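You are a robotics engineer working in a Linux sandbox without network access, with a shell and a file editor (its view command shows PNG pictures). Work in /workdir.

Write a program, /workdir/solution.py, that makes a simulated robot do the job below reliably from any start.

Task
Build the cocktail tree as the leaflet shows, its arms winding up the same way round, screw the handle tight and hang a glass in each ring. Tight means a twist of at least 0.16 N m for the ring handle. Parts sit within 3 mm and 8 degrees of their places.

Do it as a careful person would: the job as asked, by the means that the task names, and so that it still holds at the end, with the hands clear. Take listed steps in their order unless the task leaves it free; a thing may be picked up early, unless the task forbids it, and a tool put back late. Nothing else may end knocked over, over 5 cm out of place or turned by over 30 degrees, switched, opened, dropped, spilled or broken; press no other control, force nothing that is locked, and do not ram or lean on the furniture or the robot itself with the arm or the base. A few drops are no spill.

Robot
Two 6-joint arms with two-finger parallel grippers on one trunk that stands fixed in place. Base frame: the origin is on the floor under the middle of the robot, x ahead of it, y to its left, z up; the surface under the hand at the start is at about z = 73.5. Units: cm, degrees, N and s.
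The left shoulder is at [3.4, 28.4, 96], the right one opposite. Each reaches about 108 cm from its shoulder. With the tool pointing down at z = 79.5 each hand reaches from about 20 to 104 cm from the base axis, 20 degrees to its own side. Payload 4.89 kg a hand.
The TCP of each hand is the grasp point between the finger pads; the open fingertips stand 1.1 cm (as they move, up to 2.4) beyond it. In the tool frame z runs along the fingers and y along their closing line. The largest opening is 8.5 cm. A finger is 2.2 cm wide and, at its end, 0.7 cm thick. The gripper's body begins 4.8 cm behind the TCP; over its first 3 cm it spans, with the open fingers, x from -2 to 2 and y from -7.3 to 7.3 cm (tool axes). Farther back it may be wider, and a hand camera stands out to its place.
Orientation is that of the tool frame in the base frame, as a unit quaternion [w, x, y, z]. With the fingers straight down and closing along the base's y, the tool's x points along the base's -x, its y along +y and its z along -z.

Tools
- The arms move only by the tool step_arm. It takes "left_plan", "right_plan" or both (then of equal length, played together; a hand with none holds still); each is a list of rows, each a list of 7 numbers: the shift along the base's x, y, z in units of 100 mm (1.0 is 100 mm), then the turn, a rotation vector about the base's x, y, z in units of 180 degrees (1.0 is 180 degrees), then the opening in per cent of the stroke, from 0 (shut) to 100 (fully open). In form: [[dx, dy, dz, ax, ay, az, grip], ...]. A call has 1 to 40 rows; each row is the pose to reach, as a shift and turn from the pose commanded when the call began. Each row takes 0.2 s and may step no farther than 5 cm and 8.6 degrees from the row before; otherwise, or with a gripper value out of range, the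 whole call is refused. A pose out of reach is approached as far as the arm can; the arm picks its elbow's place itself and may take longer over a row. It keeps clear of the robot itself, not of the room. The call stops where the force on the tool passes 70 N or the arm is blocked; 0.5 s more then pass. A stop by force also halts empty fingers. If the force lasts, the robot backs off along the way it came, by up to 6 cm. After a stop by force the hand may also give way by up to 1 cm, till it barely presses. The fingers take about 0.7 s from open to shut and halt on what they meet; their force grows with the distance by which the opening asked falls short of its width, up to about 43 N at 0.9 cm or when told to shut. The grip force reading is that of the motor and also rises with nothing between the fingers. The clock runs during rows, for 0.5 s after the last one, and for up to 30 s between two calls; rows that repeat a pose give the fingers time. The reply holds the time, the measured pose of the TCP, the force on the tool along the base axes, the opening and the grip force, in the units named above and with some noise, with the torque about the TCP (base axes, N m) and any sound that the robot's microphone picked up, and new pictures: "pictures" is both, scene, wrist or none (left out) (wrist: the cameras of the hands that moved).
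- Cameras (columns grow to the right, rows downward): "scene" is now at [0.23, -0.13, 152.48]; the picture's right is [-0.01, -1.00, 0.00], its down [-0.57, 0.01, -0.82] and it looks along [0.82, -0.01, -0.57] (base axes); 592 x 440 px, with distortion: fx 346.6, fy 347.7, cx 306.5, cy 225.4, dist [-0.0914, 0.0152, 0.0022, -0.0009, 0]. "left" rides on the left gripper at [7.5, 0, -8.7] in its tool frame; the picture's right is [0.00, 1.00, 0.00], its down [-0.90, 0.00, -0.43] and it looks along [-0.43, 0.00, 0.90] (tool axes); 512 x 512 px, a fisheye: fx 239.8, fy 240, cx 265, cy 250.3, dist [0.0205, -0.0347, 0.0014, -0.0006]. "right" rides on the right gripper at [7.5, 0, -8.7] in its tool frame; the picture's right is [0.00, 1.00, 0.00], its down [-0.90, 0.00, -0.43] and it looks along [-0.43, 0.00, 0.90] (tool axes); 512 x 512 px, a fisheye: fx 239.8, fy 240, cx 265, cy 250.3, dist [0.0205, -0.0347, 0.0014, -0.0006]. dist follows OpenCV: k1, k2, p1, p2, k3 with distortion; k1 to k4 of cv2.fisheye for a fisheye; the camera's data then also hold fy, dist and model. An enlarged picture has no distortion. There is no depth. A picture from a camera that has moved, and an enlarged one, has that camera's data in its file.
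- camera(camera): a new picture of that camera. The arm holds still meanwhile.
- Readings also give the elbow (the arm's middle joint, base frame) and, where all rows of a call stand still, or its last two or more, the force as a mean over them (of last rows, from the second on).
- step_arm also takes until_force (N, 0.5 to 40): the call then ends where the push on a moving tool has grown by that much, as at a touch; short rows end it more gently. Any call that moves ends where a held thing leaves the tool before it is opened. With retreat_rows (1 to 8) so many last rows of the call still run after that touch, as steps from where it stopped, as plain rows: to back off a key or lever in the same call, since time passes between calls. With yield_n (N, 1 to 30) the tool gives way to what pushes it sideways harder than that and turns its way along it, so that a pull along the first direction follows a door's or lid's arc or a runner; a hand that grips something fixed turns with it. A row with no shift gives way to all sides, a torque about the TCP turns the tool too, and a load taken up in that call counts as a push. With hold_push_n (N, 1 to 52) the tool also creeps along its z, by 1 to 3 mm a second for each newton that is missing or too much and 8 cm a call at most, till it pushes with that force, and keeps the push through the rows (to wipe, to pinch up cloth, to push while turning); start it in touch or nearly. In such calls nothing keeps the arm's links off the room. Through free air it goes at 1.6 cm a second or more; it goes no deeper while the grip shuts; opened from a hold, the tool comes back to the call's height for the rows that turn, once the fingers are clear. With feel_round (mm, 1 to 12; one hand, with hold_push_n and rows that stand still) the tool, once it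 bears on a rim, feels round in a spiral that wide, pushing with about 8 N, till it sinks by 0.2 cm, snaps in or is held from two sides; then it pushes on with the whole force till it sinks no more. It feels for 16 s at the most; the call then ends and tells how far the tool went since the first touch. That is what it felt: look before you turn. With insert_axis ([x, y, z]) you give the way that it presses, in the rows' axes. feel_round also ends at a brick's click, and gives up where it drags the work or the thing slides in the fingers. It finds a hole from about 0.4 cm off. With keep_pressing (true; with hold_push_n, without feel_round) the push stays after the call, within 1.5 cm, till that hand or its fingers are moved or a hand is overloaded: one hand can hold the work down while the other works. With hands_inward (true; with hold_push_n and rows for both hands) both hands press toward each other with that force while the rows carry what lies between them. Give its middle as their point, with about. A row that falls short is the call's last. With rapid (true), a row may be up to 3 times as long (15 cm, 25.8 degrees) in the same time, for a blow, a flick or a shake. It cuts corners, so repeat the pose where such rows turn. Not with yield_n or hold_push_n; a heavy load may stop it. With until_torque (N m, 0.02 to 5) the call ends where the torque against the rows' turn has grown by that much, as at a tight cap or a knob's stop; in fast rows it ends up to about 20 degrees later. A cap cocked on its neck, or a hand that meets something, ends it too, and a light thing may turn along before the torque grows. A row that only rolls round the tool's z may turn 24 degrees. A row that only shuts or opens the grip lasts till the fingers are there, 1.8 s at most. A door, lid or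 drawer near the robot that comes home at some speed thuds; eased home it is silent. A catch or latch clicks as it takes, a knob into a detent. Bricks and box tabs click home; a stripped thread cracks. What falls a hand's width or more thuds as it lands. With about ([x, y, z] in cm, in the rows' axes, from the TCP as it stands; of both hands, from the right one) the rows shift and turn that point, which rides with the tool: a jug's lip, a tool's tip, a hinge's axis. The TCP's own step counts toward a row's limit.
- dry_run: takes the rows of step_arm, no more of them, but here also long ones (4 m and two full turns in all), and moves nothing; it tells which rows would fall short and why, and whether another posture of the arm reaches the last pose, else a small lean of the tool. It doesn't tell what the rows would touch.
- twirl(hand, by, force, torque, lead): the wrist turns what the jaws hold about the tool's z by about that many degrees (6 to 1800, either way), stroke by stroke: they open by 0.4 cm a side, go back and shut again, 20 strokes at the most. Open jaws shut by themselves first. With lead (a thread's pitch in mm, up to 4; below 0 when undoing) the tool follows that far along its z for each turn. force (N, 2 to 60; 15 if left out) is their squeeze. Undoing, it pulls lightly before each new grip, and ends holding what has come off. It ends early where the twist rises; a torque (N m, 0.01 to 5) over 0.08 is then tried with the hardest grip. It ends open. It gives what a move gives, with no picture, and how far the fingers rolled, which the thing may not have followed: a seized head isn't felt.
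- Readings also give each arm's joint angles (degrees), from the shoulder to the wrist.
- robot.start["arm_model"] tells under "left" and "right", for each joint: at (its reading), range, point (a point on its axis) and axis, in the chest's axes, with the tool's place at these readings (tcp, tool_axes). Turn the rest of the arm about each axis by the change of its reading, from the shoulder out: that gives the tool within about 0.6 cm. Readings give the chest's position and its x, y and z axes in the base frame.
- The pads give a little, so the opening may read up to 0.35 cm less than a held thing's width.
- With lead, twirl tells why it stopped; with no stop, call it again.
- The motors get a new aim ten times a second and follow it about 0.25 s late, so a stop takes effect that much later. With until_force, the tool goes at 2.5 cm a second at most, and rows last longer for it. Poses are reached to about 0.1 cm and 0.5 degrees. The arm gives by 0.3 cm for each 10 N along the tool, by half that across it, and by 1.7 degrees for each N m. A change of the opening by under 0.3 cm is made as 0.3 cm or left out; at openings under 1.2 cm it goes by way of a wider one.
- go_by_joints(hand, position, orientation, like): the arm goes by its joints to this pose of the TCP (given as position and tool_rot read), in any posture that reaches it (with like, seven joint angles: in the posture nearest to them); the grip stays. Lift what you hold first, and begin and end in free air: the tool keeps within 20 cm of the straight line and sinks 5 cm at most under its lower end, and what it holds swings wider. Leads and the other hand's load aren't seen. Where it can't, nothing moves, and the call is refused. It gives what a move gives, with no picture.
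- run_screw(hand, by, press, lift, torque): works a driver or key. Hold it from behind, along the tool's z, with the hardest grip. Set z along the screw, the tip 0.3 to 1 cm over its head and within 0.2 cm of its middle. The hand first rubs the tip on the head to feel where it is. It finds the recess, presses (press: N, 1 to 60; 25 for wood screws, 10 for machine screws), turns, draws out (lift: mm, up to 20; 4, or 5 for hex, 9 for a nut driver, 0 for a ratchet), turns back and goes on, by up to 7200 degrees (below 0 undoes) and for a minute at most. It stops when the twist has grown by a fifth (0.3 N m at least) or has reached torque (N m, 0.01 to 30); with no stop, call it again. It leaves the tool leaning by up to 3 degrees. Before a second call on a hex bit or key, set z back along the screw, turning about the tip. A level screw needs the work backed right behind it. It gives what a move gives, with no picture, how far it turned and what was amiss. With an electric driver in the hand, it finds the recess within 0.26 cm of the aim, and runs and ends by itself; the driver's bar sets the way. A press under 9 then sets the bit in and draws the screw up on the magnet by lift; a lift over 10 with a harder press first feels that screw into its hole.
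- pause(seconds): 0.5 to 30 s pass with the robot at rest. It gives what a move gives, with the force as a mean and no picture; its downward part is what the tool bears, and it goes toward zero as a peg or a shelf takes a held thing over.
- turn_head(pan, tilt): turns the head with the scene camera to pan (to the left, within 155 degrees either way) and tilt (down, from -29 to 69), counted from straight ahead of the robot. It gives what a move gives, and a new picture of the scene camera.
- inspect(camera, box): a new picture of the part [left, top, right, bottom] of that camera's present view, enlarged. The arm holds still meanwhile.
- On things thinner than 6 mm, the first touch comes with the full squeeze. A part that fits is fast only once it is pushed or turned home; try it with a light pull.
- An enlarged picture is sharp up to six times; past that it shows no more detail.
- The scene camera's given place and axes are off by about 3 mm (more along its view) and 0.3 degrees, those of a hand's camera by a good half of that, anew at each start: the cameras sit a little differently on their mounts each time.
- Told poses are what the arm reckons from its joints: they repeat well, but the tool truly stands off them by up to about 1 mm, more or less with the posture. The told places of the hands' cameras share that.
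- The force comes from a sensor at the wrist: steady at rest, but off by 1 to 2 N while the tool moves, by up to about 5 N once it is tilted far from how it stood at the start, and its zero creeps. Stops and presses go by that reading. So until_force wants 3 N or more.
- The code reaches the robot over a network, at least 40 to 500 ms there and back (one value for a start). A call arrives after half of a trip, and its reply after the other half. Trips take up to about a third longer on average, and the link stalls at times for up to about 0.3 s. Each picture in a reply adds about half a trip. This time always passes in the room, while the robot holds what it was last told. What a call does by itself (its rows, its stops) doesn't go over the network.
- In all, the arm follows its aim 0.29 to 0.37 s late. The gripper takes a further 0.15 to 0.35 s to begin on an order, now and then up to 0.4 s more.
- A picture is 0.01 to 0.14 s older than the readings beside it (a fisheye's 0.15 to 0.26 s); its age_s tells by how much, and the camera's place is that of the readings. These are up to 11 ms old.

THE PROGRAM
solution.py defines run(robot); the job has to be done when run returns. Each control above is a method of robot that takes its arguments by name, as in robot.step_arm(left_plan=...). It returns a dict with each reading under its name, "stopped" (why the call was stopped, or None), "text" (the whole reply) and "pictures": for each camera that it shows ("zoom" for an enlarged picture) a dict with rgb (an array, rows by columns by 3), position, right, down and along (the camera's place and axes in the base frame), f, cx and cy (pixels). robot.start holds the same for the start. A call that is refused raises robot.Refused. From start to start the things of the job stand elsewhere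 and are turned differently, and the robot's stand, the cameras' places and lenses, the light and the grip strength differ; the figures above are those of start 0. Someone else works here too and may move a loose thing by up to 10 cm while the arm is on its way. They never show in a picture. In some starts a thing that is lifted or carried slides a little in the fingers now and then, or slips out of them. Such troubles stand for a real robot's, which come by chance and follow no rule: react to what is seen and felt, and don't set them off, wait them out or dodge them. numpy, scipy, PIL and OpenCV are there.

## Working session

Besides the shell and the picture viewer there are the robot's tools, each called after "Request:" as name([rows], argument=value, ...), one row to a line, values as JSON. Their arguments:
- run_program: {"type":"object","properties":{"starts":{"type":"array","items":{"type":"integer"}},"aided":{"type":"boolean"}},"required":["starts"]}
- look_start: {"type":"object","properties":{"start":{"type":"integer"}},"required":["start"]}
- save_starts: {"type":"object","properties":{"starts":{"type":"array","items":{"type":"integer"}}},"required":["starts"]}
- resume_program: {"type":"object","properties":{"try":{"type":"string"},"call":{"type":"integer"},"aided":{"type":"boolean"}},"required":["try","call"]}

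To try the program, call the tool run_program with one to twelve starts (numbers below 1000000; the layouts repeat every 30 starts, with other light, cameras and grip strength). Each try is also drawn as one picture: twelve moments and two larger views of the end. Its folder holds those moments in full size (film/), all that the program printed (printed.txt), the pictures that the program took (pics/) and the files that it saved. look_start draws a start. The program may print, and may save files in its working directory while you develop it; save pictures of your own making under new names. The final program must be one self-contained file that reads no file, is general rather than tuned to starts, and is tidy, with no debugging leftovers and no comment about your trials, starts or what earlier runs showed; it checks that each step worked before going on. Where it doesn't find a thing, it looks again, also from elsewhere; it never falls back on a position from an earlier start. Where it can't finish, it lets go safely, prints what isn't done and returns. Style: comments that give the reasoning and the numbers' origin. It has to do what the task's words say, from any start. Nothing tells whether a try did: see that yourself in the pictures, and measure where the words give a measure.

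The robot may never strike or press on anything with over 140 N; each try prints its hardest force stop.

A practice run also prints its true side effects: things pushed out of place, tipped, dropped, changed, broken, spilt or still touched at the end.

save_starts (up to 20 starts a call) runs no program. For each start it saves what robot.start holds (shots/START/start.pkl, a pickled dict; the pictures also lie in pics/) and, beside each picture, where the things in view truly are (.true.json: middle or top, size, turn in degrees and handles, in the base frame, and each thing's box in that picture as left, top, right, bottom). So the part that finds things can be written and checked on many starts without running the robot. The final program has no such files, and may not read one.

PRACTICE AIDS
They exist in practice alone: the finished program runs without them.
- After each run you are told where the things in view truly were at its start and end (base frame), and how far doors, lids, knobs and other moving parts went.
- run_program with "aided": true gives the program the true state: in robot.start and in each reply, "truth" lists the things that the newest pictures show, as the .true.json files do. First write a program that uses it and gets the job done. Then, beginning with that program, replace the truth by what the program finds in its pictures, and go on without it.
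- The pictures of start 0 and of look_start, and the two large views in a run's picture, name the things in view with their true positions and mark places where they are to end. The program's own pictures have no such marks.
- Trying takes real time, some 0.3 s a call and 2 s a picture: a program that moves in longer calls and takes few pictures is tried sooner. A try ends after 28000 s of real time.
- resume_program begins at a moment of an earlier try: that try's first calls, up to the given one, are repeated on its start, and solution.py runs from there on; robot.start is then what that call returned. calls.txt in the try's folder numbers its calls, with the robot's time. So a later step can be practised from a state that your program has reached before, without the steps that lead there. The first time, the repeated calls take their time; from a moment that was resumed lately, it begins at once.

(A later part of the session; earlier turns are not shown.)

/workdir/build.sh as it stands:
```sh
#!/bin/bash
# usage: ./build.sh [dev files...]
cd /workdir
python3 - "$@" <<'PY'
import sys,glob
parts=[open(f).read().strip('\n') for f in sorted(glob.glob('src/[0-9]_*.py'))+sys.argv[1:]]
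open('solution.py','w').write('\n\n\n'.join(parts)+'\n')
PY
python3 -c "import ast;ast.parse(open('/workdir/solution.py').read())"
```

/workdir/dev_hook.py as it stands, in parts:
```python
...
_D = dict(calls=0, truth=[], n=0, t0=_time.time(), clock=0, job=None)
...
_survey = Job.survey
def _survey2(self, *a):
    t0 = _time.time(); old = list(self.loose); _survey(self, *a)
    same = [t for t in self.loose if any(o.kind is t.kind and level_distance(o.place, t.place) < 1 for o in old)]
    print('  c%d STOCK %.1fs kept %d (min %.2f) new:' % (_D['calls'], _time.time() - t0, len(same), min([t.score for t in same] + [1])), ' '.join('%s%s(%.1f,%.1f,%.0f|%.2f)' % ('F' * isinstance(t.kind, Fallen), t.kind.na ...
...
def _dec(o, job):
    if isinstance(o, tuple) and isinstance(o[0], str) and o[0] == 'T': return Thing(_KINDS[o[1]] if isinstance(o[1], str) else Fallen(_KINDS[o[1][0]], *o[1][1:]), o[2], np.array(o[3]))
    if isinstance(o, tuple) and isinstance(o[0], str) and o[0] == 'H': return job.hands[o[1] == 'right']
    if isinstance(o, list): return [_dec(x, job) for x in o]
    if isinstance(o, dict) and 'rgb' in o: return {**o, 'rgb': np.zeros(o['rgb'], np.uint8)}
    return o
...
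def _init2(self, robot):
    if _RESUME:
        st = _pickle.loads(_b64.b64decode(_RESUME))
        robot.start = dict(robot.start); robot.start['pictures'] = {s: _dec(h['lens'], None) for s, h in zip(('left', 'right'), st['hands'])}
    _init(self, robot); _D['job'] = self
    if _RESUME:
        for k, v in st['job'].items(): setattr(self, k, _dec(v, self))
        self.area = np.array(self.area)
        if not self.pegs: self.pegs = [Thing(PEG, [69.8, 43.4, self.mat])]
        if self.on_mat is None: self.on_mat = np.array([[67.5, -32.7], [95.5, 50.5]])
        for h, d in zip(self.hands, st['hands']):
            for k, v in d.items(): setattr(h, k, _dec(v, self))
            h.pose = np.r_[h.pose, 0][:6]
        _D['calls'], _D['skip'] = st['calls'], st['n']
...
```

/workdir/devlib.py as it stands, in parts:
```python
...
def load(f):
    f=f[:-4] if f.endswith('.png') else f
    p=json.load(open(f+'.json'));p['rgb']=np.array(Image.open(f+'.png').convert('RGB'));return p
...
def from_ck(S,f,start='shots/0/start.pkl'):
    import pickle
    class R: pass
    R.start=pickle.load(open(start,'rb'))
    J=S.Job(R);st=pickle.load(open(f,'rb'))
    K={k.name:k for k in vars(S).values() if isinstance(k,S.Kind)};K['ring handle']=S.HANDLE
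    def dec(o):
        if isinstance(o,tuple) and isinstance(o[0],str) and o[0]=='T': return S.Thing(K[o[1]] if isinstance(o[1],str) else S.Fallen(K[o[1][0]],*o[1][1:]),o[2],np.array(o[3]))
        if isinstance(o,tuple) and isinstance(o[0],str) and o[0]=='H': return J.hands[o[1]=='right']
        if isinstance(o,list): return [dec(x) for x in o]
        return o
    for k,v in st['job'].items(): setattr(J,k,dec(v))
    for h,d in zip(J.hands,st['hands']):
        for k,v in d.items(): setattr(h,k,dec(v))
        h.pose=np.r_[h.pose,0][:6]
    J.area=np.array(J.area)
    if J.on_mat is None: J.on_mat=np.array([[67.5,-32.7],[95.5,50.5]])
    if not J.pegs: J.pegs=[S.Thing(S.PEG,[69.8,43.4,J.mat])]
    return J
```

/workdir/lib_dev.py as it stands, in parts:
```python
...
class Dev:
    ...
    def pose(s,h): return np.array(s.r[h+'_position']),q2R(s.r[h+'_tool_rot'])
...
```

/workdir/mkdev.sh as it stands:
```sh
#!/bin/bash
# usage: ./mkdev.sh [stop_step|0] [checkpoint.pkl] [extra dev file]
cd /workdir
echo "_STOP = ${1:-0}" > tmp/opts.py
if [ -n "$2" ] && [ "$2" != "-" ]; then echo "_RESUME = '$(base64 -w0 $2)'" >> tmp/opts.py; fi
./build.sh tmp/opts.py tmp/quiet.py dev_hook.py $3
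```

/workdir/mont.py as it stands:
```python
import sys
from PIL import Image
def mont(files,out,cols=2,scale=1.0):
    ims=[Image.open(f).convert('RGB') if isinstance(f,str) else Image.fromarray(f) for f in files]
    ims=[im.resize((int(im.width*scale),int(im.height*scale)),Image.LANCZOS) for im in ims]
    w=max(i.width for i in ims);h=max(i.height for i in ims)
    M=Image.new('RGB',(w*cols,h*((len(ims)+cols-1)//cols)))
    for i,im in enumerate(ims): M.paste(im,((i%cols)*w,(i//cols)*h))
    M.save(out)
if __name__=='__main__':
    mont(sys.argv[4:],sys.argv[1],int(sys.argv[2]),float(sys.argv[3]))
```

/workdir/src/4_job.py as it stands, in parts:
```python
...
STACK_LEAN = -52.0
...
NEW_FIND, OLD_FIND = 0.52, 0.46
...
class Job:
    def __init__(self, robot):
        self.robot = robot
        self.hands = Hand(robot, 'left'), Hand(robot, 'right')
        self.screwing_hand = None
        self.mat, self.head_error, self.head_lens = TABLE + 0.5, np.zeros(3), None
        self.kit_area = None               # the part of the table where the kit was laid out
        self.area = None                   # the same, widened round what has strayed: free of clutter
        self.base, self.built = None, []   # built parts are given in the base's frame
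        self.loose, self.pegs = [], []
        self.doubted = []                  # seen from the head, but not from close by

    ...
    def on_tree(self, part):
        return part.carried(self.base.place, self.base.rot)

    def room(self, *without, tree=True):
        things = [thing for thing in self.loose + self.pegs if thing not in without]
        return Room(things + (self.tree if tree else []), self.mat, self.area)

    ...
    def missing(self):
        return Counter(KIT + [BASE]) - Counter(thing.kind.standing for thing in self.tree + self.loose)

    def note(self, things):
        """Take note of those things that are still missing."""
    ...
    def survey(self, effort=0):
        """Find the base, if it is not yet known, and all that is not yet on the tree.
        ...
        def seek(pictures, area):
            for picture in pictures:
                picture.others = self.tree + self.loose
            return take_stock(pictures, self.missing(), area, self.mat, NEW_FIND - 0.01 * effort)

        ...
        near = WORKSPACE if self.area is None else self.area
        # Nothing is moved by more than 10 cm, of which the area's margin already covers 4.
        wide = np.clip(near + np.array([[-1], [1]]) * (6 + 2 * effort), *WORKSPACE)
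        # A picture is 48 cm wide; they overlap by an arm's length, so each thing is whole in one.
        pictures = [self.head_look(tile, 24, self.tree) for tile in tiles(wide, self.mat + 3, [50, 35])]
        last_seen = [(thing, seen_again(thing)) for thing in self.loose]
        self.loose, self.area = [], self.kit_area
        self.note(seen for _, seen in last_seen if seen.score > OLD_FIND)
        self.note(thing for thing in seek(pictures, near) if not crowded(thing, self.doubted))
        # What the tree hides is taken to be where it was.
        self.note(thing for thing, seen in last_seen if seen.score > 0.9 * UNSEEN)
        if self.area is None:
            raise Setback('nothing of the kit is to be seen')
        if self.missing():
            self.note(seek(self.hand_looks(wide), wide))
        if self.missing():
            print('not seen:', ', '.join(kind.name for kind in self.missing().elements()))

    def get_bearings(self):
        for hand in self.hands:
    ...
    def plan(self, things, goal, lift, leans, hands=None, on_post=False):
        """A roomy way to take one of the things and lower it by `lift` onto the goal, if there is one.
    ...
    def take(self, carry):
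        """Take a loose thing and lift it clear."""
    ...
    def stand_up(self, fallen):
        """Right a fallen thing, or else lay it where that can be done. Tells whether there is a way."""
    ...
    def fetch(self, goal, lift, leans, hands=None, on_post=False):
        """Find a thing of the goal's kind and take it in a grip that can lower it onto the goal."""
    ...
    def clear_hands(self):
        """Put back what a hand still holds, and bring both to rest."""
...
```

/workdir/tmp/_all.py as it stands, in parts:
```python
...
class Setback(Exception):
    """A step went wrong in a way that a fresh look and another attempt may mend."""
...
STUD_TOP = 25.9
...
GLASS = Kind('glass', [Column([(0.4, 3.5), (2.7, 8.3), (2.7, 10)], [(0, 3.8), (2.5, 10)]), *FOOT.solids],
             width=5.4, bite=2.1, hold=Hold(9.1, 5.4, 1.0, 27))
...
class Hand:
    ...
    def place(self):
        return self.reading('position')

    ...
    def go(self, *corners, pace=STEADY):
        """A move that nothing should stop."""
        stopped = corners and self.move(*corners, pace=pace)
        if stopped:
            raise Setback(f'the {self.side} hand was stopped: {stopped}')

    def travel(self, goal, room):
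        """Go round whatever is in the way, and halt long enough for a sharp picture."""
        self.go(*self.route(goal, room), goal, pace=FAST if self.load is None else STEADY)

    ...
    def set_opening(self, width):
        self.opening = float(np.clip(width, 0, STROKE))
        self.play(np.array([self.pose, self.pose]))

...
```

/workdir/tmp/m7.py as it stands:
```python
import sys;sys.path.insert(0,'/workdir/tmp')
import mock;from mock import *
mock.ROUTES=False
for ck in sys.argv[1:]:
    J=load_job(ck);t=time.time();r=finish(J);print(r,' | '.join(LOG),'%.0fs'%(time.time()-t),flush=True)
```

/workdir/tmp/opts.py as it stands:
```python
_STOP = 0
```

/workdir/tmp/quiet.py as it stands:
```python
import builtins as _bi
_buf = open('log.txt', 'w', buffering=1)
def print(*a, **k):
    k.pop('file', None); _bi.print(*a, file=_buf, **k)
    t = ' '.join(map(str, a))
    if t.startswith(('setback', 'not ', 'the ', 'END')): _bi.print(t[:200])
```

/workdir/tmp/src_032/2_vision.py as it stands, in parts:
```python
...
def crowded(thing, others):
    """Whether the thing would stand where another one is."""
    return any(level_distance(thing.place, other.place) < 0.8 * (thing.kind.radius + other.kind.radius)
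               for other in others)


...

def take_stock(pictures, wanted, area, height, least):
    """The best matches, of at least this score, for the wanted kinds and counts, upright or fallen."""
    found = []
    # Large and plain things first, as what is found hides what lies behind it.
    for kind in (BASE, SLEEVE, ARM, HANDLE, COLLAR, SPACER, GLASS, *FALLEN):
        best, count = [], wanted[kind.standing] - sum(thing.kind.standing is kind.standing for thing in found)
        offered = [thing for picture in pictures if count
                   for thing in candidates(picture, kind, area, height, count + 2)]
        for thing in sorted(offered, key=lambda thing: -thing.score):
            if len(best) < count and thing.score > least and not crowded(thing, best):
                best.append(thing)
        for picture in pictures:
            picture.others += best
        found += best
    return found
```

```bash
cd /workdir && python - <<'EOF'
def edit(p,pairs):
    s=open(p).read()
    for a,b in pairs:
        assert s.count(a)==1,a
        s=s.replace(a,b)
    open(p,'w').write(s)
edit('src/2_vision.py',[('''def take_stock(pictures, wanted, area, height, least):
    """The best matches, of at least this score, for the wanted kinds and counts, upright or fallen."""
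''','''def take_stock(pictures, wanted, area, height, least, doubted):
    """The best undoubted matches, of at least this score, for the wanted kinds, upright or fallen."""
'''),
('''        for thing in sorted(offered, key=lambda thing: -thing.score):
            if len(best) < count and thing.score > least and not crowded(thing, best):
''','''        likenesses = [thing for thing in doubted if thing.kind is kind]
        for thing in sorted(offered, key=lambda thing: -thing.score):
            if len(best) < count and thing.score > least and not crowded(thing, best + likenesses):
''')])
edit('src/4_job.py',[
("self.mat, NEW_FIND - 0.01 * effort)","self.mat, NEW_FIND - 0.01 * effort, self.doubted)"),
("        self.note(thing for thing in seek(pictures, near) if not crowded(thing, self.doubted))\n","        self.note(seek(pictures, near))\n"),
('''            print('not seen:', ', '.join(kind.name for kind in self.missing().elements()))
''','''            print('not seen:', ', '.join(kind.name for kind in self.missing().elements()))
            self.doubted = []    # as there is nothing better, they get another chance
'''),
("# seen from the head, but not from close by","# seen from afar, but not from close by"),
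])
edit('dev_hook.py',[("        if self.on_mat is None: self.on_mat = np.array([[67.5, -32.7], [95.5, 50.5]])\n",""),
("        for k, v in st['job'].items(): setattr(self, k, _dec(v, self))\n","        if 'kit_area' not in st['job']: st['job']['kit_area'] = np.array(st['job'].pop('on_mat', [[67.5, -32.7], [95.5, 50.5]])) + [[-2], [2]]\n        for k, v in st['job'].items(): setattr(self, k, _dec(v, self))\n"),
("def _survey2(self, *a):","def _survey2(self, *a, **k):"),("_survey(self, *a)","_survey(self, *a, **k)")])
edit('devlib.py',[("    if J.on_mat is None: J.on_mat=np.array([[67.5,-32.7],[95.5,50.5]])\n",""),
("    for k,v in st['job'].items(): setattr(J,k,dec(v))\n","    if 'kit_area' not in st['job']: st['job']['kit_area']=np.array(st['job'].pop('on_mat',[[67.5,-32.7],[95.5,50.5]]))+[[-2],[2]]\n    for k,v in st['job'].items(): setattr(J,k,dec(v))\n")])
EOF
sed -n 118,185p src/4_job.py; python tmp/m7.py runs/032_start45/ck_045.pkl | diff - tmp/before.txt; cat tmp/x3.py tmp/x4.py
```

```text
            self.rest(hand)
        return pictures

    def missing(self):
        return Counter(KIT + [BASE]) - Counter(thing.kind.standing for thing in self.tree + self.loose)

    def note(self, things):
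        """Take note of those things that are still missing."""
        for thing in things:
            if not self.missing()[thing.kind.standing] or crowded(thing, self.loose):
                continue
            if thing.kind is BASE:
                self.base = thing
            else:
                self.loose.append(thing)
            # Things stand free, so the room between them and 4 cm round them holds nothing else.
            # Beside a fallen thing the knuckles need 7; they come from above, past low clutter.
            margin = np.array([4, 7 if isinstance(thing.kind, Fallen) else 4])
            points = np.vstack([thing.skin[:, :2] - margin, thing.skin[:, :2] + margin,
                                *([] if self.area is None else self.area)])
            self.area = np.array([points.min(0), points.max(0)])

    def survey(self, effort=0):
        """Find the base, if it is not yet known, and all that is not yet on the tree.

        With more effort it looks farther and follows up fainter matches; a close look checks any of
        them before a grip.
        """
        def seek(pictures, area):
            for picture in pictures:
                picture.others = self.tree + self.loose
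            return take_stock(pictures, self.missing(), area, self.mat, NEW_FIND - 0.01 * effort, self.doubted)

        def seen_again(thing):
            # The head camera is off by up to 0.8 cm at the mat's ends.
            return settle(min(pictures, key=lambda picture: picture.off_centre(thing.middle)), thing, 0.9)

        near = WORKSPACE if self.area is None else self.area
        # Nothing is moved by more than 10 cm, of which the area's margin already covers 4.
        wide = np.clip(near + np.array([[-1], [1]]) * (6 + 2 * effort), *WORKSPACE)
        # A picture is 48 cm wide; they overlap by an arm's length, so each thing is whole in one.
        pictures = [self.head_look(tile, 24, self.tree) for tile in tiles(wide, self.mat + 3, [50, 35])]
        last_seen = [(thing, seen_again(thing)) for thing in self.loose]
        self.loose, self.area = [], self.kit_area
        self.note(seen for _, seen in last_seen if seen.score > OLD_FIND)
        self.note(seek(pictures, near))
        # What the tree hides is taken to be where it was.
        self.note(thing for thing, seen in last_seen if seen.score > 0.9 * UNSEEN)
        if self.area is None:
            raise Setback('nothing of the kit is to be seen')
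        if self.missing():
            self.note(seek(self.hand_looks(wide), wide))
        if self.missing():
            print('not seen:', ', '.join(kind.name for kind in self.missing().elements()))
            self.doubted = []    # as there is nothing better, they get another chance

    def get_bearings(self):
        for hand in self.hands:
            hand.go(hand.pose + RISE * max(0, self.mat + 32 - hand.pose[2]), hand.rest, pace=FAST)
        # From the head, the middle of the hands' reach on the table lies 42 degrees down.
        self.head_lens = self.robot.turn_head(pan=0, tilt=42)['pictures']['scene']
        self.survey()
        if not self.base:
            raise Setback('the base is not to be seen')
        self.kit_area = self.area
        self.pegs = [Thing(PEG, thing.place) for thing in self.loose if thing.kind is HANDLE]

    def calibrate(self, hand):
1c1
< ok r:sle(90,-4) l-52 b0 g3.0 | l:arm(82,23) l-52 b0 g1.4 | r:spa(83,-4) l-52 b0 g1.5 | l:arm(88,38) l-52 b0 g2.1 | r:spa(83,-11) l-52 b0 g1.4 | l:arm(91,23) l-34 b0 g2.0 | r:spa(76,-11) l-34 b0 g2.3 | l:arm(79,38) l-20 b0 g3.0 | r:spa(76,-4) l-34 b0 g3.0 | l:arm(73,23) l-20 b0 g3.0 | r:col(90,-11) l-20 b0 g2.1 | l:han(70,44) l0 b0 g2.1 | r:gla(91,-28) l15 b0 g1.9 | r:gla(91,-18) l15 b0 g2.0 | r:gla(81,-29) l45 b0 g1.5 | l:gla(81,-19) l30 b0 g1.3 | l:gla(72,-23) l15 b0 g2.0 4s
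---
> ok r:sle(90,-4) l-52 b0 g3.0 | l:arm(82,23) l-52 b0 g1.4 | r:spa(83,-4) l-52 b0 g1.5 | l:arm(88,38) l-52 b0 g2.1 | r:spa(83,-11) l-52 b0 g1.4 | l:arm(91,23) l-34 b0 g2.0 | r:spa(76,-11) l-34 b0 g2.3 | l:arm(79,38) l-20 b0 g3.0 | r:spa(76,-4) l-34 b0 g3.0 | l:arm(73,23) l-20 b0 g3.0 | r:col(90,-11) l-20 b0 g2.1 | l:han(70,44) l0 b0 g2.1 | r:gla(91,-28) l15 b0 g1.9 | r:gla(91,-18) l15 b0 g2.0 | r:gla(81,-29) l45 b0 g1.5 | l:gla(81,-19) l30 b0 g1.3 | l:gla(72,-23) l15 b0 g2.0 5s
_sh = Job.start_handle
def _sh2(self):
    if not _D.get('dropped'):
        _D['dropped'] = True
        part = Thing(HANDLE, UP * STACK_TOP)
        carry = self.fetch(self.on_tree(part), STUD_TOP + 0.7 - STACK_TOP, [0], [self.screwing_hand], True)
        hand = carry.hand
        hand.go(hand.pose + [0, 0, -4, 0, -50])
        hand.set_opening(6)
        raise Setback('dev: dropped')
    _sh(self)
_sh2.__name__ = 'start_handle'
Job.start_handle = _sh2
_th = Job.thread
def _th2(self, part):
    if not _D.get('dropped'):
        _D['dropped'] = True
        carry = self.fetch(self.on_tree(part), STUD_TOP + 0.7 - part.place[2], [STACK_LEAN], on_post=True)
        hand = carry.hand
        hand.go(hand.pose + [0, 0, -3, 0, 30])
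        hand.set_opening(7)
        raise Setback('dev: dropped')
    _th(self, part)
_th2.__name__ = 'thread'
Job.thread = _th2
```

```bash
cd /workdir && python - <<'EOF'
import pickle
for f in ('runs/032_start45/ck_121.pkl','runs/032_start45/ck_045.pkl'):
    st=pickle.load(open(f,'rb'));print(st['calls'],st['n'])
EOF
ls runs/032_start50 | grep ck_3; grep -n "STEP" runs/032_start50/log.txt | tail -8
```

```text
121 6
45 4
ck_319.pkl
ck_335.pkl
ck_352.pkl
ck_381.pkl
ck_399.pkl
230:STEP 16 start_handle   [call 236, clock 514, real 829]
251:STEP 17 tighten_handle   [call 257, clock 560, real 975]
304:STEP 18 hang_glass ring arm  [call 319, clock 760, real 1895]
321:STEP 19 hang_glass ring arm  [call 335, clock 797, real 1957]
339:STEP 20 hang_glass ring arm  [call 352, clock 828, real 2010]
367:STEP 21 hang_glass ring arm  [call 381, clock 887, real 2111]
385:STEP 22 hang_glass ring arm  [call 399, clock 923, real 2173]
416:STEP 23 clear_hands   [call 433, clock 989, real 2278]
```

```bash
cd /workdir && python - <<'EOF'
import pickle
st=pickle.load(open('runs/032_start45/ck_121.pkl','rb'));st['n']=4
pickle.dump(st,open('tmp/ck45_121.pkl','wb'))
EOF
./mkdev.sh 6 tmp/ck45_121.pkl && python -c "import ast;ast.parse(open('solution.py').read())"
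```

```text
(no output)
```

Request:
resume_program(try="032_start45", call=121)

```text
start 45: the program ran to its end; ended at 429 s after 72 calls; force stops 0; side effects: none; picture: runs/033_start45/film.png
truly, at the start (base frame, cm): long sleeve middle [90.3, -4.5, 78.1], turned -90.0 degrees; ring arm middle [90.8, 27.2, 75.4], turned 90.0 degrees; cordial glass middle [90.8, -18.0, 79.4], turned -90.0 degrees; short spacer middle [82.8, -4.0, 74.9], turned -90.0 degrees; ring arm middle [81.8, 27.2, 75.4], turned 90.0 degrees; cordial glass middle [90.8, -28.0, 79.4], turned -90.0 degrees; short spacer middle [75.8, -4.0, 74.9], turned -90.0 degrees; ring arm middle [72.8, 27.2, 75.4], turned 90.0 degrees; cordial glass middle [81.3, -18.5, 79.4], turned -90.0 degrees; short spacer middle [75.8, -10.5, 74.9], turned -90.0 degrees; ring arm middle [87.8, 42.2, 75.4], turned 90.0 degrees; cordial glass middle [81.3, -28.5, 79.4], turned -90.0 degrees; short spacer middle [82.8, -10.5, 74.9], turned -90.0 degrees; ring arm middle [78.8, 42.2, 75.4], turned 90.0 degrees; cordial glass middle [72.3, -23.0, 79.4], turned -90.0 degrees; top collar middle [90.3, -11.0, 74.8], turned -90.0 degrees
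truly, at the end (base frame, cm): long sleeve middle [83.6, 10.7, 80.8], turned -174.0 degrees; ring arm middle [90.8, 27.2, 75.4], turned 90.0 degrees; cordial glass middle [90.8, -18.0, 79.4], turned -90.0 degrees; short spacer middle [82.7, -3.7, 74.9], turned -89.0 degrees; ring arm middle [78.9, 10.8, 85.5], turned 179.0 degrees; cordial glass middle [90.8, -28.0, 79.4], turned -90.0 degrees; short spacer middle [75.8, -4.0, 74.9], turned -90.0 degrees; ring arm middle [72.8, 27.2, 75.4], turned 90.0 degrees; cordial glass middle [81.3, -18.5, 79.4], turned -90.0 degrees; short spacer middle [75.8, -10.5, 74.9], turned -90.0 degrees; ring arm middle [87.8, 42.2, 75.4], turned 90.0 degrees; cordial glass middle [81.3, -28.5, 79.4], turned -90.0 degrees; short spacer middle [82.4, -13.0, 74.9], turned -107.0 degrees; ring arm middle [78.8, 42.2, 75.4], turned 90.0 degrees; cordial glass middle [72.6, -24.2, 79.4], turned -90.0 degrees; top collar middle [90.3, -11.0, 74.8], turned -90.0 degrees
setback: the fallen long sleeve is not as it was
END calls 193 clock 429 real 543
```

```bash
cd /workdir && grep -vE "^  c[0-9]+ [lr] " runs/033_start45/log.txt | cut -c1-190; ls runs/033_start45 | tr '\n' ' '
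```

```text
STEP 5 thread long sleeve  [call 121, clock 0, real 253]
  c124 STOCK 3.6s kept 17 (min 0.51) new: 
      TAKE left fallen long sleeve [82.13 -7.38 74.33] -> fallen long sleeve [72.4   2.66 74.33] lean -34 bank 0 yaw 204->120 gap 1.1
  c126 SEE fallen long sleeve [83.33 -8.25 74.13] yaw -155.6 tilt 0.2 score 0.22 moved [ 1.19 -0.87 -0.2 ] 0.1 truth-err 
  c127 SEE long sleeve [83.74 -4.04 74.33] yaw -0.0 tilt 0.0 score 0.20 moved [-0.65  2.37  0.  ] -0.0 truth-err 
  c127 UPSET fallen long sleeve [87.49 -6.37 73.94] dir -155 tilt 94.8 w 3.19 score 0.81
setback: the fallen long sleeve is not as it was
  c129 SEE tree [83.56 10.87 74.33] yaw 180.0 score 0.77 was [83.74 10.67 74.33] 180.0 0.9s
  c132 STOCK 3.1s kept 17 (min 0.51) new: 
  c135 STOCK 2.9s kept 17 (min 0.51) new: 
      TAKE left fallen long sleeve [88.24 -6.21 73.94] -> fallen long sleeve [72.4   2.66 74.33] lean -52 bank 0 yaw 206->120 gap 1.6
  c137 SEE fallen long sleeve [88.05 -6.09 73.67] yaw -155.6 tilt 2.5 score 0.97 moved [-0.2   0.11 -0.26] -2.0 truth-err 
  c149 STOCK 3.8s kept 17 (min 0.52) new: 
      TAKE left fallen long sleeve [71.99  3.1  74.33] -> long sleeve [72.4   2.66 74.33] lean -47 bank 0 yaw 123->90 gap 3.0
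  c151 SEE fallen long sleeve [72.38  2.83 74.05] yaw -59.8 tilt 3.0 score 0.77 moved [ 0.39 -0.28 -0.28] -3.0 truth-err 
  c163 STOCK 2.9s kept 17 (min 0.53) new: 
      TAKE left long sleeve [72.14  3.24 74.33] -> long sleeve [83.74 10.67 76.98] lean -52 bank 0 yaw 90->456 gap 3.0
  c165 SEE long sleeve [72.25  3.16 74.33] yaw 89.9 tilt 0.0 score 0.87 moved [ 0.11 -0.07  0.  ] 0.0 truth-err 
  c170 SEE long sleeve [ 84.03   7.81 101.08] yaw 96.2 tilt 0.1 score 0.89 moved [0.04 0.01 0.16] 0.0 truth-err 
      LOAD long sleeve shift [ 0.1  -0.02 -0.12] turn [ 0.  0. -0.] held [ 84.     7.83 101.07] err 
  c171 SEE post [83.63 10.81 74.33] yaw 179.8 tilt 0.0 score 0.74 moved [-0.11  0.14  0.  ] -0.2 truth-err 
STEP 6 thread ring arm  [call 175, clock 382, real 460]
  c179 STOCK 3.1s kept 16 (min 0.52) new: 
      TAKE left ring arm [81.75 22.84 74.33] -> ring arm [83.63 10.81 84.48] lean -52 bank 0 yaw 156->246 gap 1.5
  c181 SEE hub [81.86 22.59 74.33] yaw 90.0 tilt 0.0 score 0.59 moved [ 0.11 -0.25  0.  ] 0.4 truth-err 
  c188 SEE hub [ 84.73  13.63 101.08] yaw -179.1 tilt 0.3 score 0.92 moved [-0.04  0.1   0.14] 1.1 truth-err 
      LOAD ring arm shift [ 0.16 -0.08 -0.03] turn [ 0.9  0.  -0.7] held [ 84.73  13.63 101.07] err 
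  c189 SEE post [83.57 10.8  74.33] yaw 179.3 tilt 0.0 score 0.46 moved [-0.05 -0.01  0.  ] -0.5 truth-err 
END calls 193 clock 429 real 543
calls.txt ck_175.pkl ck_193.pkl film film.png log.txt ov_126.jpg ov_127.jpg ov_129.jpg ov_137.jpg ov_151.jpg ov_165.jpg ov_170.jpg ov_171.jpg ov_181.jpg ov_188.jpg ov_189.jpg pics printed.txt solution.py 
```

```bash
cd /workdir && sed -n 1,40p runs/033_start45/log.txt | cut -c1-200; python mont.py tmp/v.png 3 0.7 runs/033_start45/ov_126.jpg runs/033_start45/ov_127.jpg runs/033_start45/ov_137.jpg runs/033_start45/ov_151.jpg runs/033_start45/ov_165.jpg; python - <<'EOF'
import pickle
for f in ('runs/032_start45/ck_045.pkl','runs/032_start45/ck_121.pkl','runs/033_start45/ck_175.pkl'):
    st=pickle.load(open(f,'rb'));print([[round(v,1) for v in t[2][:2]] for t in st['job']['loose'] if t[1]=='glass'])
EOF
```

```text
STEP 5 thread long sleeve  [call 121, clock 0, real 253]
  c124 STOCK 3.6s kept 17 (min 0.51) new: 
      TAKE left fallen long sleeve [82.13 -7.38 74.33] -> fallen long sleeve [72.4   2.66 74.33] lean -34 bank 0 yaw 204->120 gap 1.1
  c125 l [  86.22   -5.53   82.55 -155.7   -34.     -0.  ] n31  e[-0.03 -0.04  0.03] F[ 0.5  1.  -0.6] T[-0.1   0.03 -0.05] w5.43/0 
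  c126 SEE fallen long sleeve [83.33 -8.25 74.13] yaw -155.6 tilt 0.2 score 0.22 moved [ 1.19 -0.87 -0.2 ] 0.1 truth-err 
  c127 SEE long sleeve [83.74 -4.04 74.33] yaw -0.0 tilt 0.0 score 0.20 moved [-0.65  2.37  0.  ] -0.0 truth-err 
  c127 UPSET fallen long sleeve [87.49 -6.37 73.94] dir -155 tilt 94.8 w 3.19 score 0.81
setback: the fallen long sleeve is not as it was
  c128 l [ 48.    56.01 103.99  -0.     0.     0.  ] n28  e[ 0.01 -0.06  0.  ] F[ 0.   0.2 -0.3] T[-0.04 -0.01  0.  ] w5.43/0 
  c129 SEE tree [83.56 10.87 74.33] yaw 180.0 score 0.77 was [83.74 10.67 74.33] 180.0 0.9s
  c132 STOCK 3.1s kept 17 (min 0.51) new: 
  c135 STOCK 2.9s kept 17 (min 0.51) new: 
      TAKE left fallen long sleeve [88.24 -6.21 73.94] -> fallen long sleeve [72.4   2.66 74.33] lean -52 bank 0 yaw 206->120 gap 1.6
  c136 l [  91.58   -4.55   82.46 -153.56  -52.      0.  ] n31  e[0.03 0.02 0.02] F[ 0.2  1.  -0.2] T[-0.03  0.02 -0.11] w5.43/0 
  c137 SEE fallen long sleeve [88.05 -6.09 73.67] yaw -155.6 tilt 2.5 score 0.97 moved [-0.2   0.11 -0.26] -2.0 truth-err 
  c138 l [  91.57   -4.49   76.76 -155.58  -52.     -0.  ] n11 {'until_force': 4.0} e[-0.   -0.03  0.03] F[ 0.5  0.8 -0.3] T[-0.02  0.07 -0.04] w5.43/0 
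  c139 l [  91.57   -4.49   76.76 -155.58  -52.     -0.  ] n2  e[-0.01 -0.04  0.05] F[ 0.9  0.7 -0.4] T[-0.01  0.03 -0.03] w3.21/37 
  c140 l [  91.57   -4.49   81.98 -155.58  -52.     -0.  ] n7  e[ 0.02 -0.03 -0.01] F[ 0.6  0.4 -1.1] T[ 0.03  0.   -0.03] w3.21/37 
  c142 l [ 71.8    3.69  82.85 120.09 -54.41   0.  ] n51  e[0.03 0.   0.03] F[ 0.3  0.9 -1.4] T[-0.17 -0.02 -0.11] w3.21/37 
  c143 l [ 71.8    3.69  77.13 120.09 -54.41   0.  ] n8 {'until_force': 4.0} e[ 0.04 -0.02  0.14] F[ 0.2  0.4 -0.9] T[-0.12 -0.03 -0.07] w3.21/37 stopped in row 8 (left hand): FORCE;  on the row's lin
  c144 l [ 71.84   3.67  77.27 120.01 -54.25   0.  ] n2  e[ 0.   -0.01  0.01] F[ 0.4  0.5 -1.1] T[-0.15 -0.01 -0.1 ] w5.40/0 
  c145 l [ 69.11   8.4   81.67 120.01 -54.25   0.  ] n3  e[-0.07  0.05  0.03] F[ 0.1  0.2 -1.4] T[-0.14 -0.08 -0.09] w5.40/0 
  c146 l [ 48.    56.01 103.99  -0.     0.     0.  ] n25  e[-0.01  0.04 -0.01] F[ 0.3  0.2 -0.2] T[-0.02  0.05 -0.02] w5.40/0 
  c149 STOCK 3.8s kept 17 (min 0.52) new: 
      TAKE left fallen long sleeve [71.99  3.1  74.33] -> long sleeve [72.4   2.66 74.33] lean -47 bank 0 yaw 123->90 gap 3.0
  c150 l [ 68.78   8.01  82.94 123.16 -47.39   0.  ] n24  e[-0.06 -0.04  0.01] F[ 0.6  0.7 -1.1] T[-0.16  0.   -0.13] w5.40/0 
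  c151 SEE fallen long sleeve [72.38  2.83 74.05] yaw -59.8 tilt 3.0 score 0.77 moved [ 0.39 -0.28 -0.28] -3.0 truth-err 
  c152 l [ 69.34   8.04  77.18 120.19 -47.39  -0.03] n11 {'until_force': 4.0} e[0.02 0.03 0.03] F[ 0.1  0.4 -1. ] T[-0.15 -0.05 -0.05] w5.37/0 
  c153 l [ 69.34   8.04  77.18 120.19 -47.39  -0.03] n2  e[0.02 0.04 0.04] F[ 0.3  0.5 -0.9] T[-0.13 -0.04 -0.05] w3.21/37 
  c154 l [ 69.34   8.04  82.4  120.19 -47.39  -0.03] n7  e[-0.    0.05 -0.05] F[ 0.1  0.8 -1.2] T[-0.12  0.   -0.1 ] w3.21/37 
  c155 l [72.39  0.8  85.87 90.   50.55  0.  ] n18  e[ 0.04 -0.01 -0.02] F[-0.9  1.1  0. ] T[-0.14 -0.03 -0.09] w3.21/36 
  c156 l [72.39  0.8  80.87 90.   50.55  0.  ] n7 {'until_force': 4.0} e[-0.    0.04  0.9 ] F[-0.7  1.   1.7] T[-0.14  0.   -0.04] w3.21/37 stopped in row 7 (left hand): FORCE;  on the row's line, as 
  c157 l [72.39  0.8  80.87 90.   50.55  0.  ] n2 {'until_force': 4.0} e[-0.02  0.01  0.9 ] F[-1.   0.8  1.8] T[-0.17 -0.01 -0.06] w3.21/37 stopped in row 2 (left hand): FORCE;  on the row's line, as 
  c158 l [72.37  0.81 81.77 90.22 50.74  0.  ] n2  e[0. 0. 0.] F[-0.7  1.1  0.8] T[-0.18 -0.01 -0.09] w5.40/0 
  c159 l [72.35 -3.84 86.07 90.22 50.74  0.  ] n3  e[-0.03  2.74 -2.54] F[-0.4  0.9  0.8] T[-0.16  0.01 -0.03] w5.40/0 
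  c160 l [ 48.    56.01 103.99  -0.     0.     0.  ] n24  e[-0.04  0.05  0.02] F[0.  0.6 0.1] T[-0.09  0.   -0.02] w5.40/0 
  c163 STOCK 2.9s kept 17 (min 0.53) new: 
      TAKE left long sleeve [72.14  3.24 74.33] -> long sleeve [83.74 10.67 76.98] lean -52 bank 0 yaw 90->456 gap 3.0
  c164 l [ 72.14   4.4   86.63  89.93 -52.     0.  ] n20  e[-0.    0.03  0.01] F[-0.4  0.2 -1.1] T[-0.17 -0.05  0.  ] w5.40/0 
  c165 SEE long sleeve [72.25  3.16 74.33] yaw 89.9 tilt 0.0 score 0.87 moved [ 0.11 -0.07  0.  ] 0.0 truth-err 
[[91.0, -18.2], [90.9, -28.3], [72.2, -23.2], [81.3, -18.7], [81.3, -28.8]]
[[91.0, -18.2], [90.9, -28.3], [81.4, -18.7], [81.4, -28.8], [72.6, -24.5]]
[[91.0, -18.2], [90.9, -28.3], [81.4, -18.7], [81.4, -28.8], [72.5, -24.5]]
```

View /workdir/tmp/v.png

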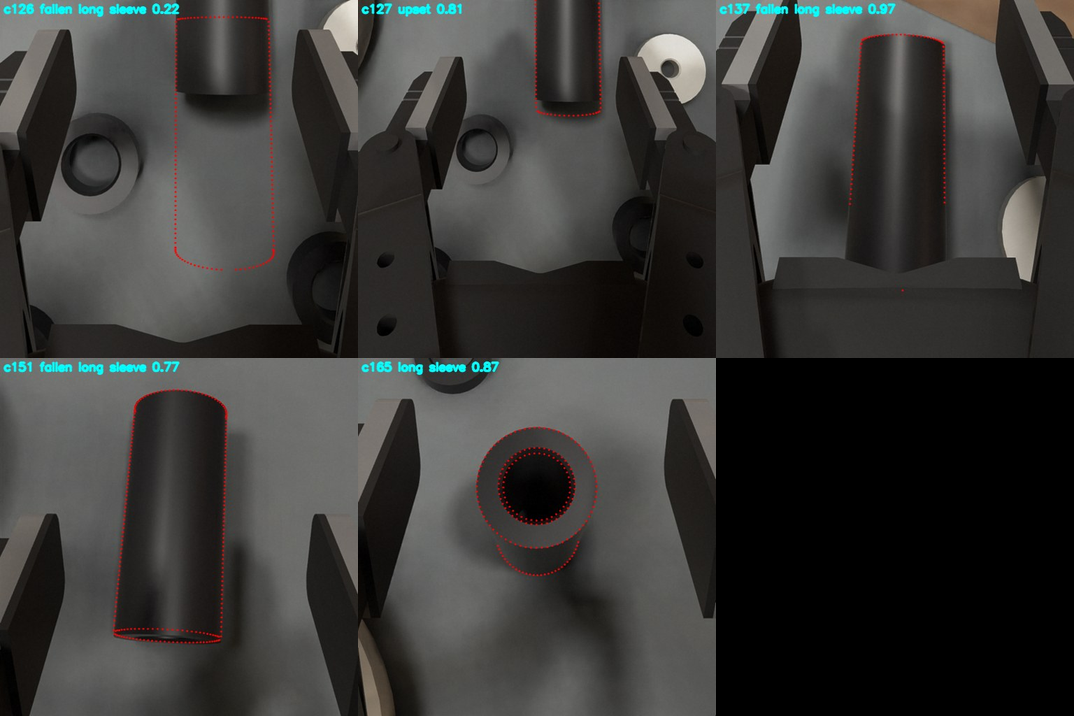

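```bash
cd /workdir && cat > tmp/x5.py <<'EOF'
_holds = Job.holds
def _holds2(self, thing, leans, hands=None):
    banked = len(thing.kind.guises) > 1
    return (h for h in _holds(self, thing, leans, hands) if not banked or h[2].tilt > 1)
Job.holds = _holds2
_th = Job.thread
def _th2(self, part):
    if not _D.get('glass'):
        _D['glass'] = 1
        self.clear_hands(); self.survey()
        g = min((t for t in self.loose if t.kind is GLASS), key=lambda t: t.place[0])
        carry = self.plan([g], g, 5, [0.0], [self.hands[1]])
        self.take(carry); hand = carry.hand
        hand.travel(np.r_[69, -12, hand.pose[2], 90, 0, 0], self.room())
        hand.go(hand.pose + [0, 0, -5, 0, -40, 0])
        hand.set_opening(8)
        raise Setback('dev: dropped')
    while any(t.kind.standing is GLASS and t.kind is not GLASS for t in self.loose) and _D['glass'] < 4:
        _D['glass'] += 1
        print('stand_up', self.stand_up([t for t in self.loose if t.kind.standing is GLASS and t.kind is not GLASS][0]))
        self.clear_hands(); self.survey()
    if not _D.get('dropped'):
        _D['dropped'] = True
        carry = self.fetch(self.on_tree(part), STUD_TOP + 0.7 - part.place[2], [STACK_LEAN], on_post=True)
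        hand = carry.hand
        hand.go(hand.pose + [0, 0, -3, 0, 30, 0])
        hand.set_opening(7)
        raise Setback('dev: dropped')
    _th(self, part)
_th2.__name__ = 'thread'
Job.thread = _th2
EOF
./mkdev.sh 5 runs/032_start46/ck_045.pkl tmp/x5.py
```

```text
(no output)
```

Request:
resume_program(try="032_start46", call=45)

```text
start 46: the program ran to its end; ended at 330 s after 116 calls; force stops 0; side effects: none; picture: runs/034_start46/film.png
truly, at the start (base frame, cm): long sleeve middle [90.3, -4.5, 78.1], turned -90.0 degrees; ring arm middle [90.8, 27.2, 75.4], turned 90.0 degrees; cordial glass middle [90.8, -18.0, 79.4], turned -90.0 degrees; short spacer middle [82.8, -4.0, 74.9], turned -90.0 degrees; ring arm middle [81.8, 27.2, 75.4], turned 90.0 degrees; cordial glass middle [90.8, -28.0, 79.4], turned -90.0 degrees; short spacer middle [75.8, -4.0, 74.9], turned -90.0 degrees; ring arm middle [72.8, 27.2, 75.4], turned 90.0 degrees; cordial glass middle [81.3, -18.5, 79.4], turned -90.0 degrees; short spacer middle [75.8, -10.5, 74.9], turned -90.0 degrees; ring arm middle [87.8, 42.2, 75.4], turned 90.0 degrees; cordial glass middle [81.3, -28.5, 79.4], turned -90.0 degrees; short spacer middle [82.8, -10.5, 74.9], turned -90.0 degrees; ring arm middle [78.8, 42.2, 75.4], turned 90.0 degrees; cordial glass middle [72.3, -23.0, 79.4], turned -90.0 degrees; top collar middle [90.3, -11.0, 74.8], turned -90.0 degrees
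truly, at the end (base frame, cm): long sleeve middle [83.2, 10.7, 80.8], turned 66.0 degrees; ring arm middle [90.8, 27.2, 75.4], turned 90.0 degrees; cordial glass middle [90.8, -18.0, 79.4], turned -90.0 degrees; short spacer middle [82.8, -4.0, 74.9], turned -90.0 degrees; ring arm middle [81.8, 27.2, 75.4], turned 90.0 degrees; cordial glass middle [90.8, -28.0, 79.4], turned -90.0 degrees; short spacer middle [75.8, -4.0, 74.9], turned -90.0 degrees; ring arm middle [72.8, 27.2, 75.4], turned 90.0 degrees; cordial glass middle [81.3, -18.5, 79.4], turned -90.0 degrees; short spacer middle [78.9, -12.5, 74.9], turned -100.0 degrees; ring arm middle [87.8, 42.2, 75.4], turned 90.0 degrees; cordial glass middle [81.3, -28.5, 79.4], turned -90.0 degrees; short spacer middle [82.8, -10.5, 74.9], turned -90.0 degrees; ring arm middle [78.8, 42.2, 75.4], turned 90.0 degrees; cordial glass middle [72.8, -11.3, 79.4], turned 164.0 degrees; top collar middle [90.3, -11.0, 74.8], turned -90.0 degrees
setback: dev: dropped
the glass has slipped out of the fingers
setback: dev: dropped
the long sleeve has slipped out of the fingers
END calls 161 clock 330 real 427
```

```bash
cd /workdir && grep -nE "STOCK|TAKE|SEE|UPSET|stand_up|until_force|w[0-9.]+/[1-9][0-9]|SOUND" runs/034_start46/log.txt | cut -c1-185 | sed -n 6,75p
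```

```text
9:  c55 r [ 72.38 -22.93  88.98  -0.     0.    -0.  ] n6  e[-0.02  0.02 -0.03] F[ 0.2 -0.4 -1.1] T[ 0.05  0.04 -0.02] w5.40/22 
10:  c56 r [ 69.   -12.    88.98  90.     0.     0.  ] n19  e[-0.02  0.01 -0.07] F[-0.6  0.2 -0.6] T[-0.01 -0.07 -0.01] w5.40/22 
11:  c57 r [ 69.   -12.    83.98  90.   -40.     0.  ] n6  e[ 0.   -0.01  0.05] F[-0.1  0.8  0.8] T[ 0.07 -0.07  0.  ] w5.40/21 
19:  c63 SEE tree [83.44 10.69 74.47] yaw 180.0 score 0.72 was [83.33 10.61 74.47] 180.0 1.0s
24:  c82 STOCK 38.1s kept 15 (min 0.53) new: Fgla(77.1,-8.3,80|0.55) spa(100.1,-27.4,0|0.58)
25:      TAKE right fallen glass [77.12 -8.34 74.47] -> glass [ 73.15 -11.52  74.47] lean -42 bank 27 yaw 80->48 gap 1.7
27:  c84 SEE fallen glass [77.24 -8.35 74.4 ] yaw 78.1 tilt 0.6 score 0.70 moved [ 0.12 -0.02 -0.08] -1.5 truth-err 
28:  c85 r [ 76.82  -7.67  78.25  78.06 -42.3  -27.  ] n11 {'until_force': 4.0} e[ 0.    0.04 -0.01] F[-0.7  1.   2.1] T[ 0.17 -0.07  0.03] w7.59/0 
29:  c86 r [ 76.82  -7.67  78.25  78.06 -42.3  -27.  ] n2  e[-0.01  0.05 -0.  ] F[-0.9  0.7  2.5] T[ 0.2  -0.09  0.07] w5.37/22 
30:  c87 r [ 76.82  -7.67  84.51  78.06 -42.3  -27.  ] n8  e[ 0.   -0.08 -0.  ] F[-0.9  1.5  0.3] T[ 0.   -0.1   0.03] w5.37/22 
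31:  c88 r [ 72.32 -12.36  88.68  48.    42.77   0.  ] n17  e[0.01 0.02 0.01] F[ 0.8 -1.1 -1.1] T[0.16 0.11 0.14] w5.37/21 
32:  c89 r [ 72.32 -12.36  83.78  48.    42.77   0.  ] n7 {'until_force': 4.0} e[0.03 0.07 0.68] F[-0.3 -0.8  0.6] T[ 0.17 -0.07  0.07] w5.37/22 stopped in row 7 (right hand): FORCE;  o
35:stand_up True
37:  c95 STOCK 4.2s kept 17 (min 0.52) new: 
38:  c98 STOCK 4.3s kept 17 (min 0.52) new: 
39:      TAKE left long sleeve [90.49 -4.47 74.47] -> long sleeve [83.33 10.61 77.12] lean -52 bank 0 yaw 186->198 gap 2.8
41:  c101 SEE long sleeve [90.39 -4.52 74.47] yaw 0.0 tilt 0.0 score 0.96 moved [-0.09 -0.05 -0.  ] 0.0 truth-err 
42:  c102 l [  89.24   -4.65   81.88 -174.    -52.     -0.  ] n9 {'until_force': 4.0} e[ 0.04 -0.    0.  ] F[-0.8  1.9  1.1] T[-0.12  0.03 -0.2 ] w5.43/0 
43:  c103 l [  89.24   -4.65   81.88 -174.    -52.     -0.  ] n2  e[ 0.03 -0.    0.  ] F[-0.5  2.3  1.3] T[-0.16  0.08 -0.24] w3.16/22 
44:  c104 l [  89.24   -4.65   86.78 -174.    -52.     -0.  ] n7  e[ 0.02 -0.   -0.05] F[-1.   2.1  0. ] T[-0.13 -0.07 -0.25] w3.16/22 
45:  c105 l [  89.24   -4.65   83.78 -174.    -22.     -0.  ] n5  e[-0.01 -0.06  0.09] F[-0.2  0.5  0.3] T[-0.04  0.01 -0.02] w3.16/22 
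53:  c112 SEE tree [83.44 10.7  74.47] yaw 180.0 score 0.72 was [83.33 10.61 74.47] 180.0 0.8s
54:  c115 STOCK 7.2s kept 15 (min 0.53) new: spa(89.4,-5.1,0|0.64) Fsle(94.6,-5.0,0|0.68)
55:  c118 STOCK 6.4s kept 17 (min 0.52) new: 
56:      TAKE left fallen long sleeve [94.64 -5.01 74.47] -> long sleeve [95.36 -0.05 74.47] lean -45 bank 19 yaw 180->348 gap 0.9
58:  c121 SEE fallen long sleeve [94.73 -5.14 74.34] yaw 0.5 tilt 1.1 score 0.90 moved [ 0.09 -0.13 -0.14] 0.2 truth-err 
59:  c122 l [  88.89   -4.63   77.47 -179.52  -45.     18.99] n9 {'until_force': 4.0} e[ 0.   -0.03  0.11] F[-0.8  2.   2.6] T[-0.06 -0.02 -0.13] w5.40/0 
60:  c123 l [  88.89   -4.63   77.47 -179.52  -45.     18.99] n2  e[ 0.04 -0.01 -0.02] F[-0.9  1.9  0.8] T[-0.09 -0.01 -0.13] w3.05/22 
61:  c124 l [  88.89   -4.63   82.25 -179.52  -45.     18.99] n6  e[ 0.01 -0.02 -0.06] F[-1.   1.8 -0.5] T[-0.12 -0.09 -0.15] w3.05/22 
62:  c125 l [ 93.67   0.26  86.01 -12.    46.01   0.  ] n33  e[-0.01  0.02 -0.01] F[-0.9  1.3  0.6] T[-0.07  0.   -0.1 ] w3.05/21 
63:  c126 l [ 93.67   0.26  81.01 -12.    46.01   0.  ] n7 {'until_force': 4.0} e[ 0.02 -0.03  0.47] F[-0.3  1.8  1.5] T[-0.11  0.07 -0.16] w3.05/22 stopped in row 7 (left hand): FORCE;
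71:  c148 STOCK 25.1s kept 16 (min 0.53) new: spa(78.9,-12.6,0|0.73)
72:      TAKE left long sleeve [95.55  0.02 74.47] -> long sleeve [83.33 10.61 77.12] lean -52 bank 0 yaw 192->198 gap 2.1
74:  c151 SEE long sleeve [95.39 -0.05 74.47] yaw 78.2 tilt 0.0 score 0.98 moved [-0.16 -0.07 -0.  ] 0.0 truth-err 
75:  c152 l [  94.25   -0.3    81.88 -167.85  -52.      0.  ] n9 {'until_force': 4.0} e[ 0.01 -0.    0.  ] F[-0.1  1.6  1.4] T[-0.12  0.11 -0.17] w5.40/0 
76:  c153 l [  94.25   -0.3    81.88 -167.85  -52.      0.  ] n2  e[ 0.01 -0.    0.  ] F[-0.3  1.5  1.6] T[-0.1   0.09 -0.16] w3.16/22 
77:  c154 l [  94.25   -0.3    86.78 -167.85  -52.      0.  ] n7  e[-0.01  0.04 -0.01] F[-0.3  2.4  0.3] T[-0.18  0.04 -0.3 ] w3.16/22 
78:  c155 l [  84.99   11.15  108.48 -162.    -51.9     0.  ] n28  e[0.04 0.04 0.05] F[-0.9  2.   1.2] T[-0.18  0.06 -0.24] w3.16/22 
79:  c156 SEE long sleeve [ 86.16  11.48 101.07] yaw 83.6 tilt 0.3 score 0.86 moved [ 0.02 -0.04 -0.06] -0.0 truth-err 
81:  c157 SEE post [83.27 10.65 74.47] yaw 179.2 tilt 0.0 score 0.74 moved [-0.06  0.03  0.  ] -0.8 truth-err 
82:  c158 l [  82.16   10.32  108.55 -162.    -51.9     0.  ] n4  e[0.01 0.02 0.01] F[-0.3  2.3  0.8] T[-0.18  0.07 -0.25] w3.16/22 
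83:  c159 l [  82.16   10.32   84.1  -162.    -51.9     0.  ] n31 {'until_force': 7} e[ 0.04 -0.02  0.42] F[0.  2.5 2.5] T[-0.22  0.17 -0.27] w3.16/22 stopped in row 31 (left hand): FOR
```

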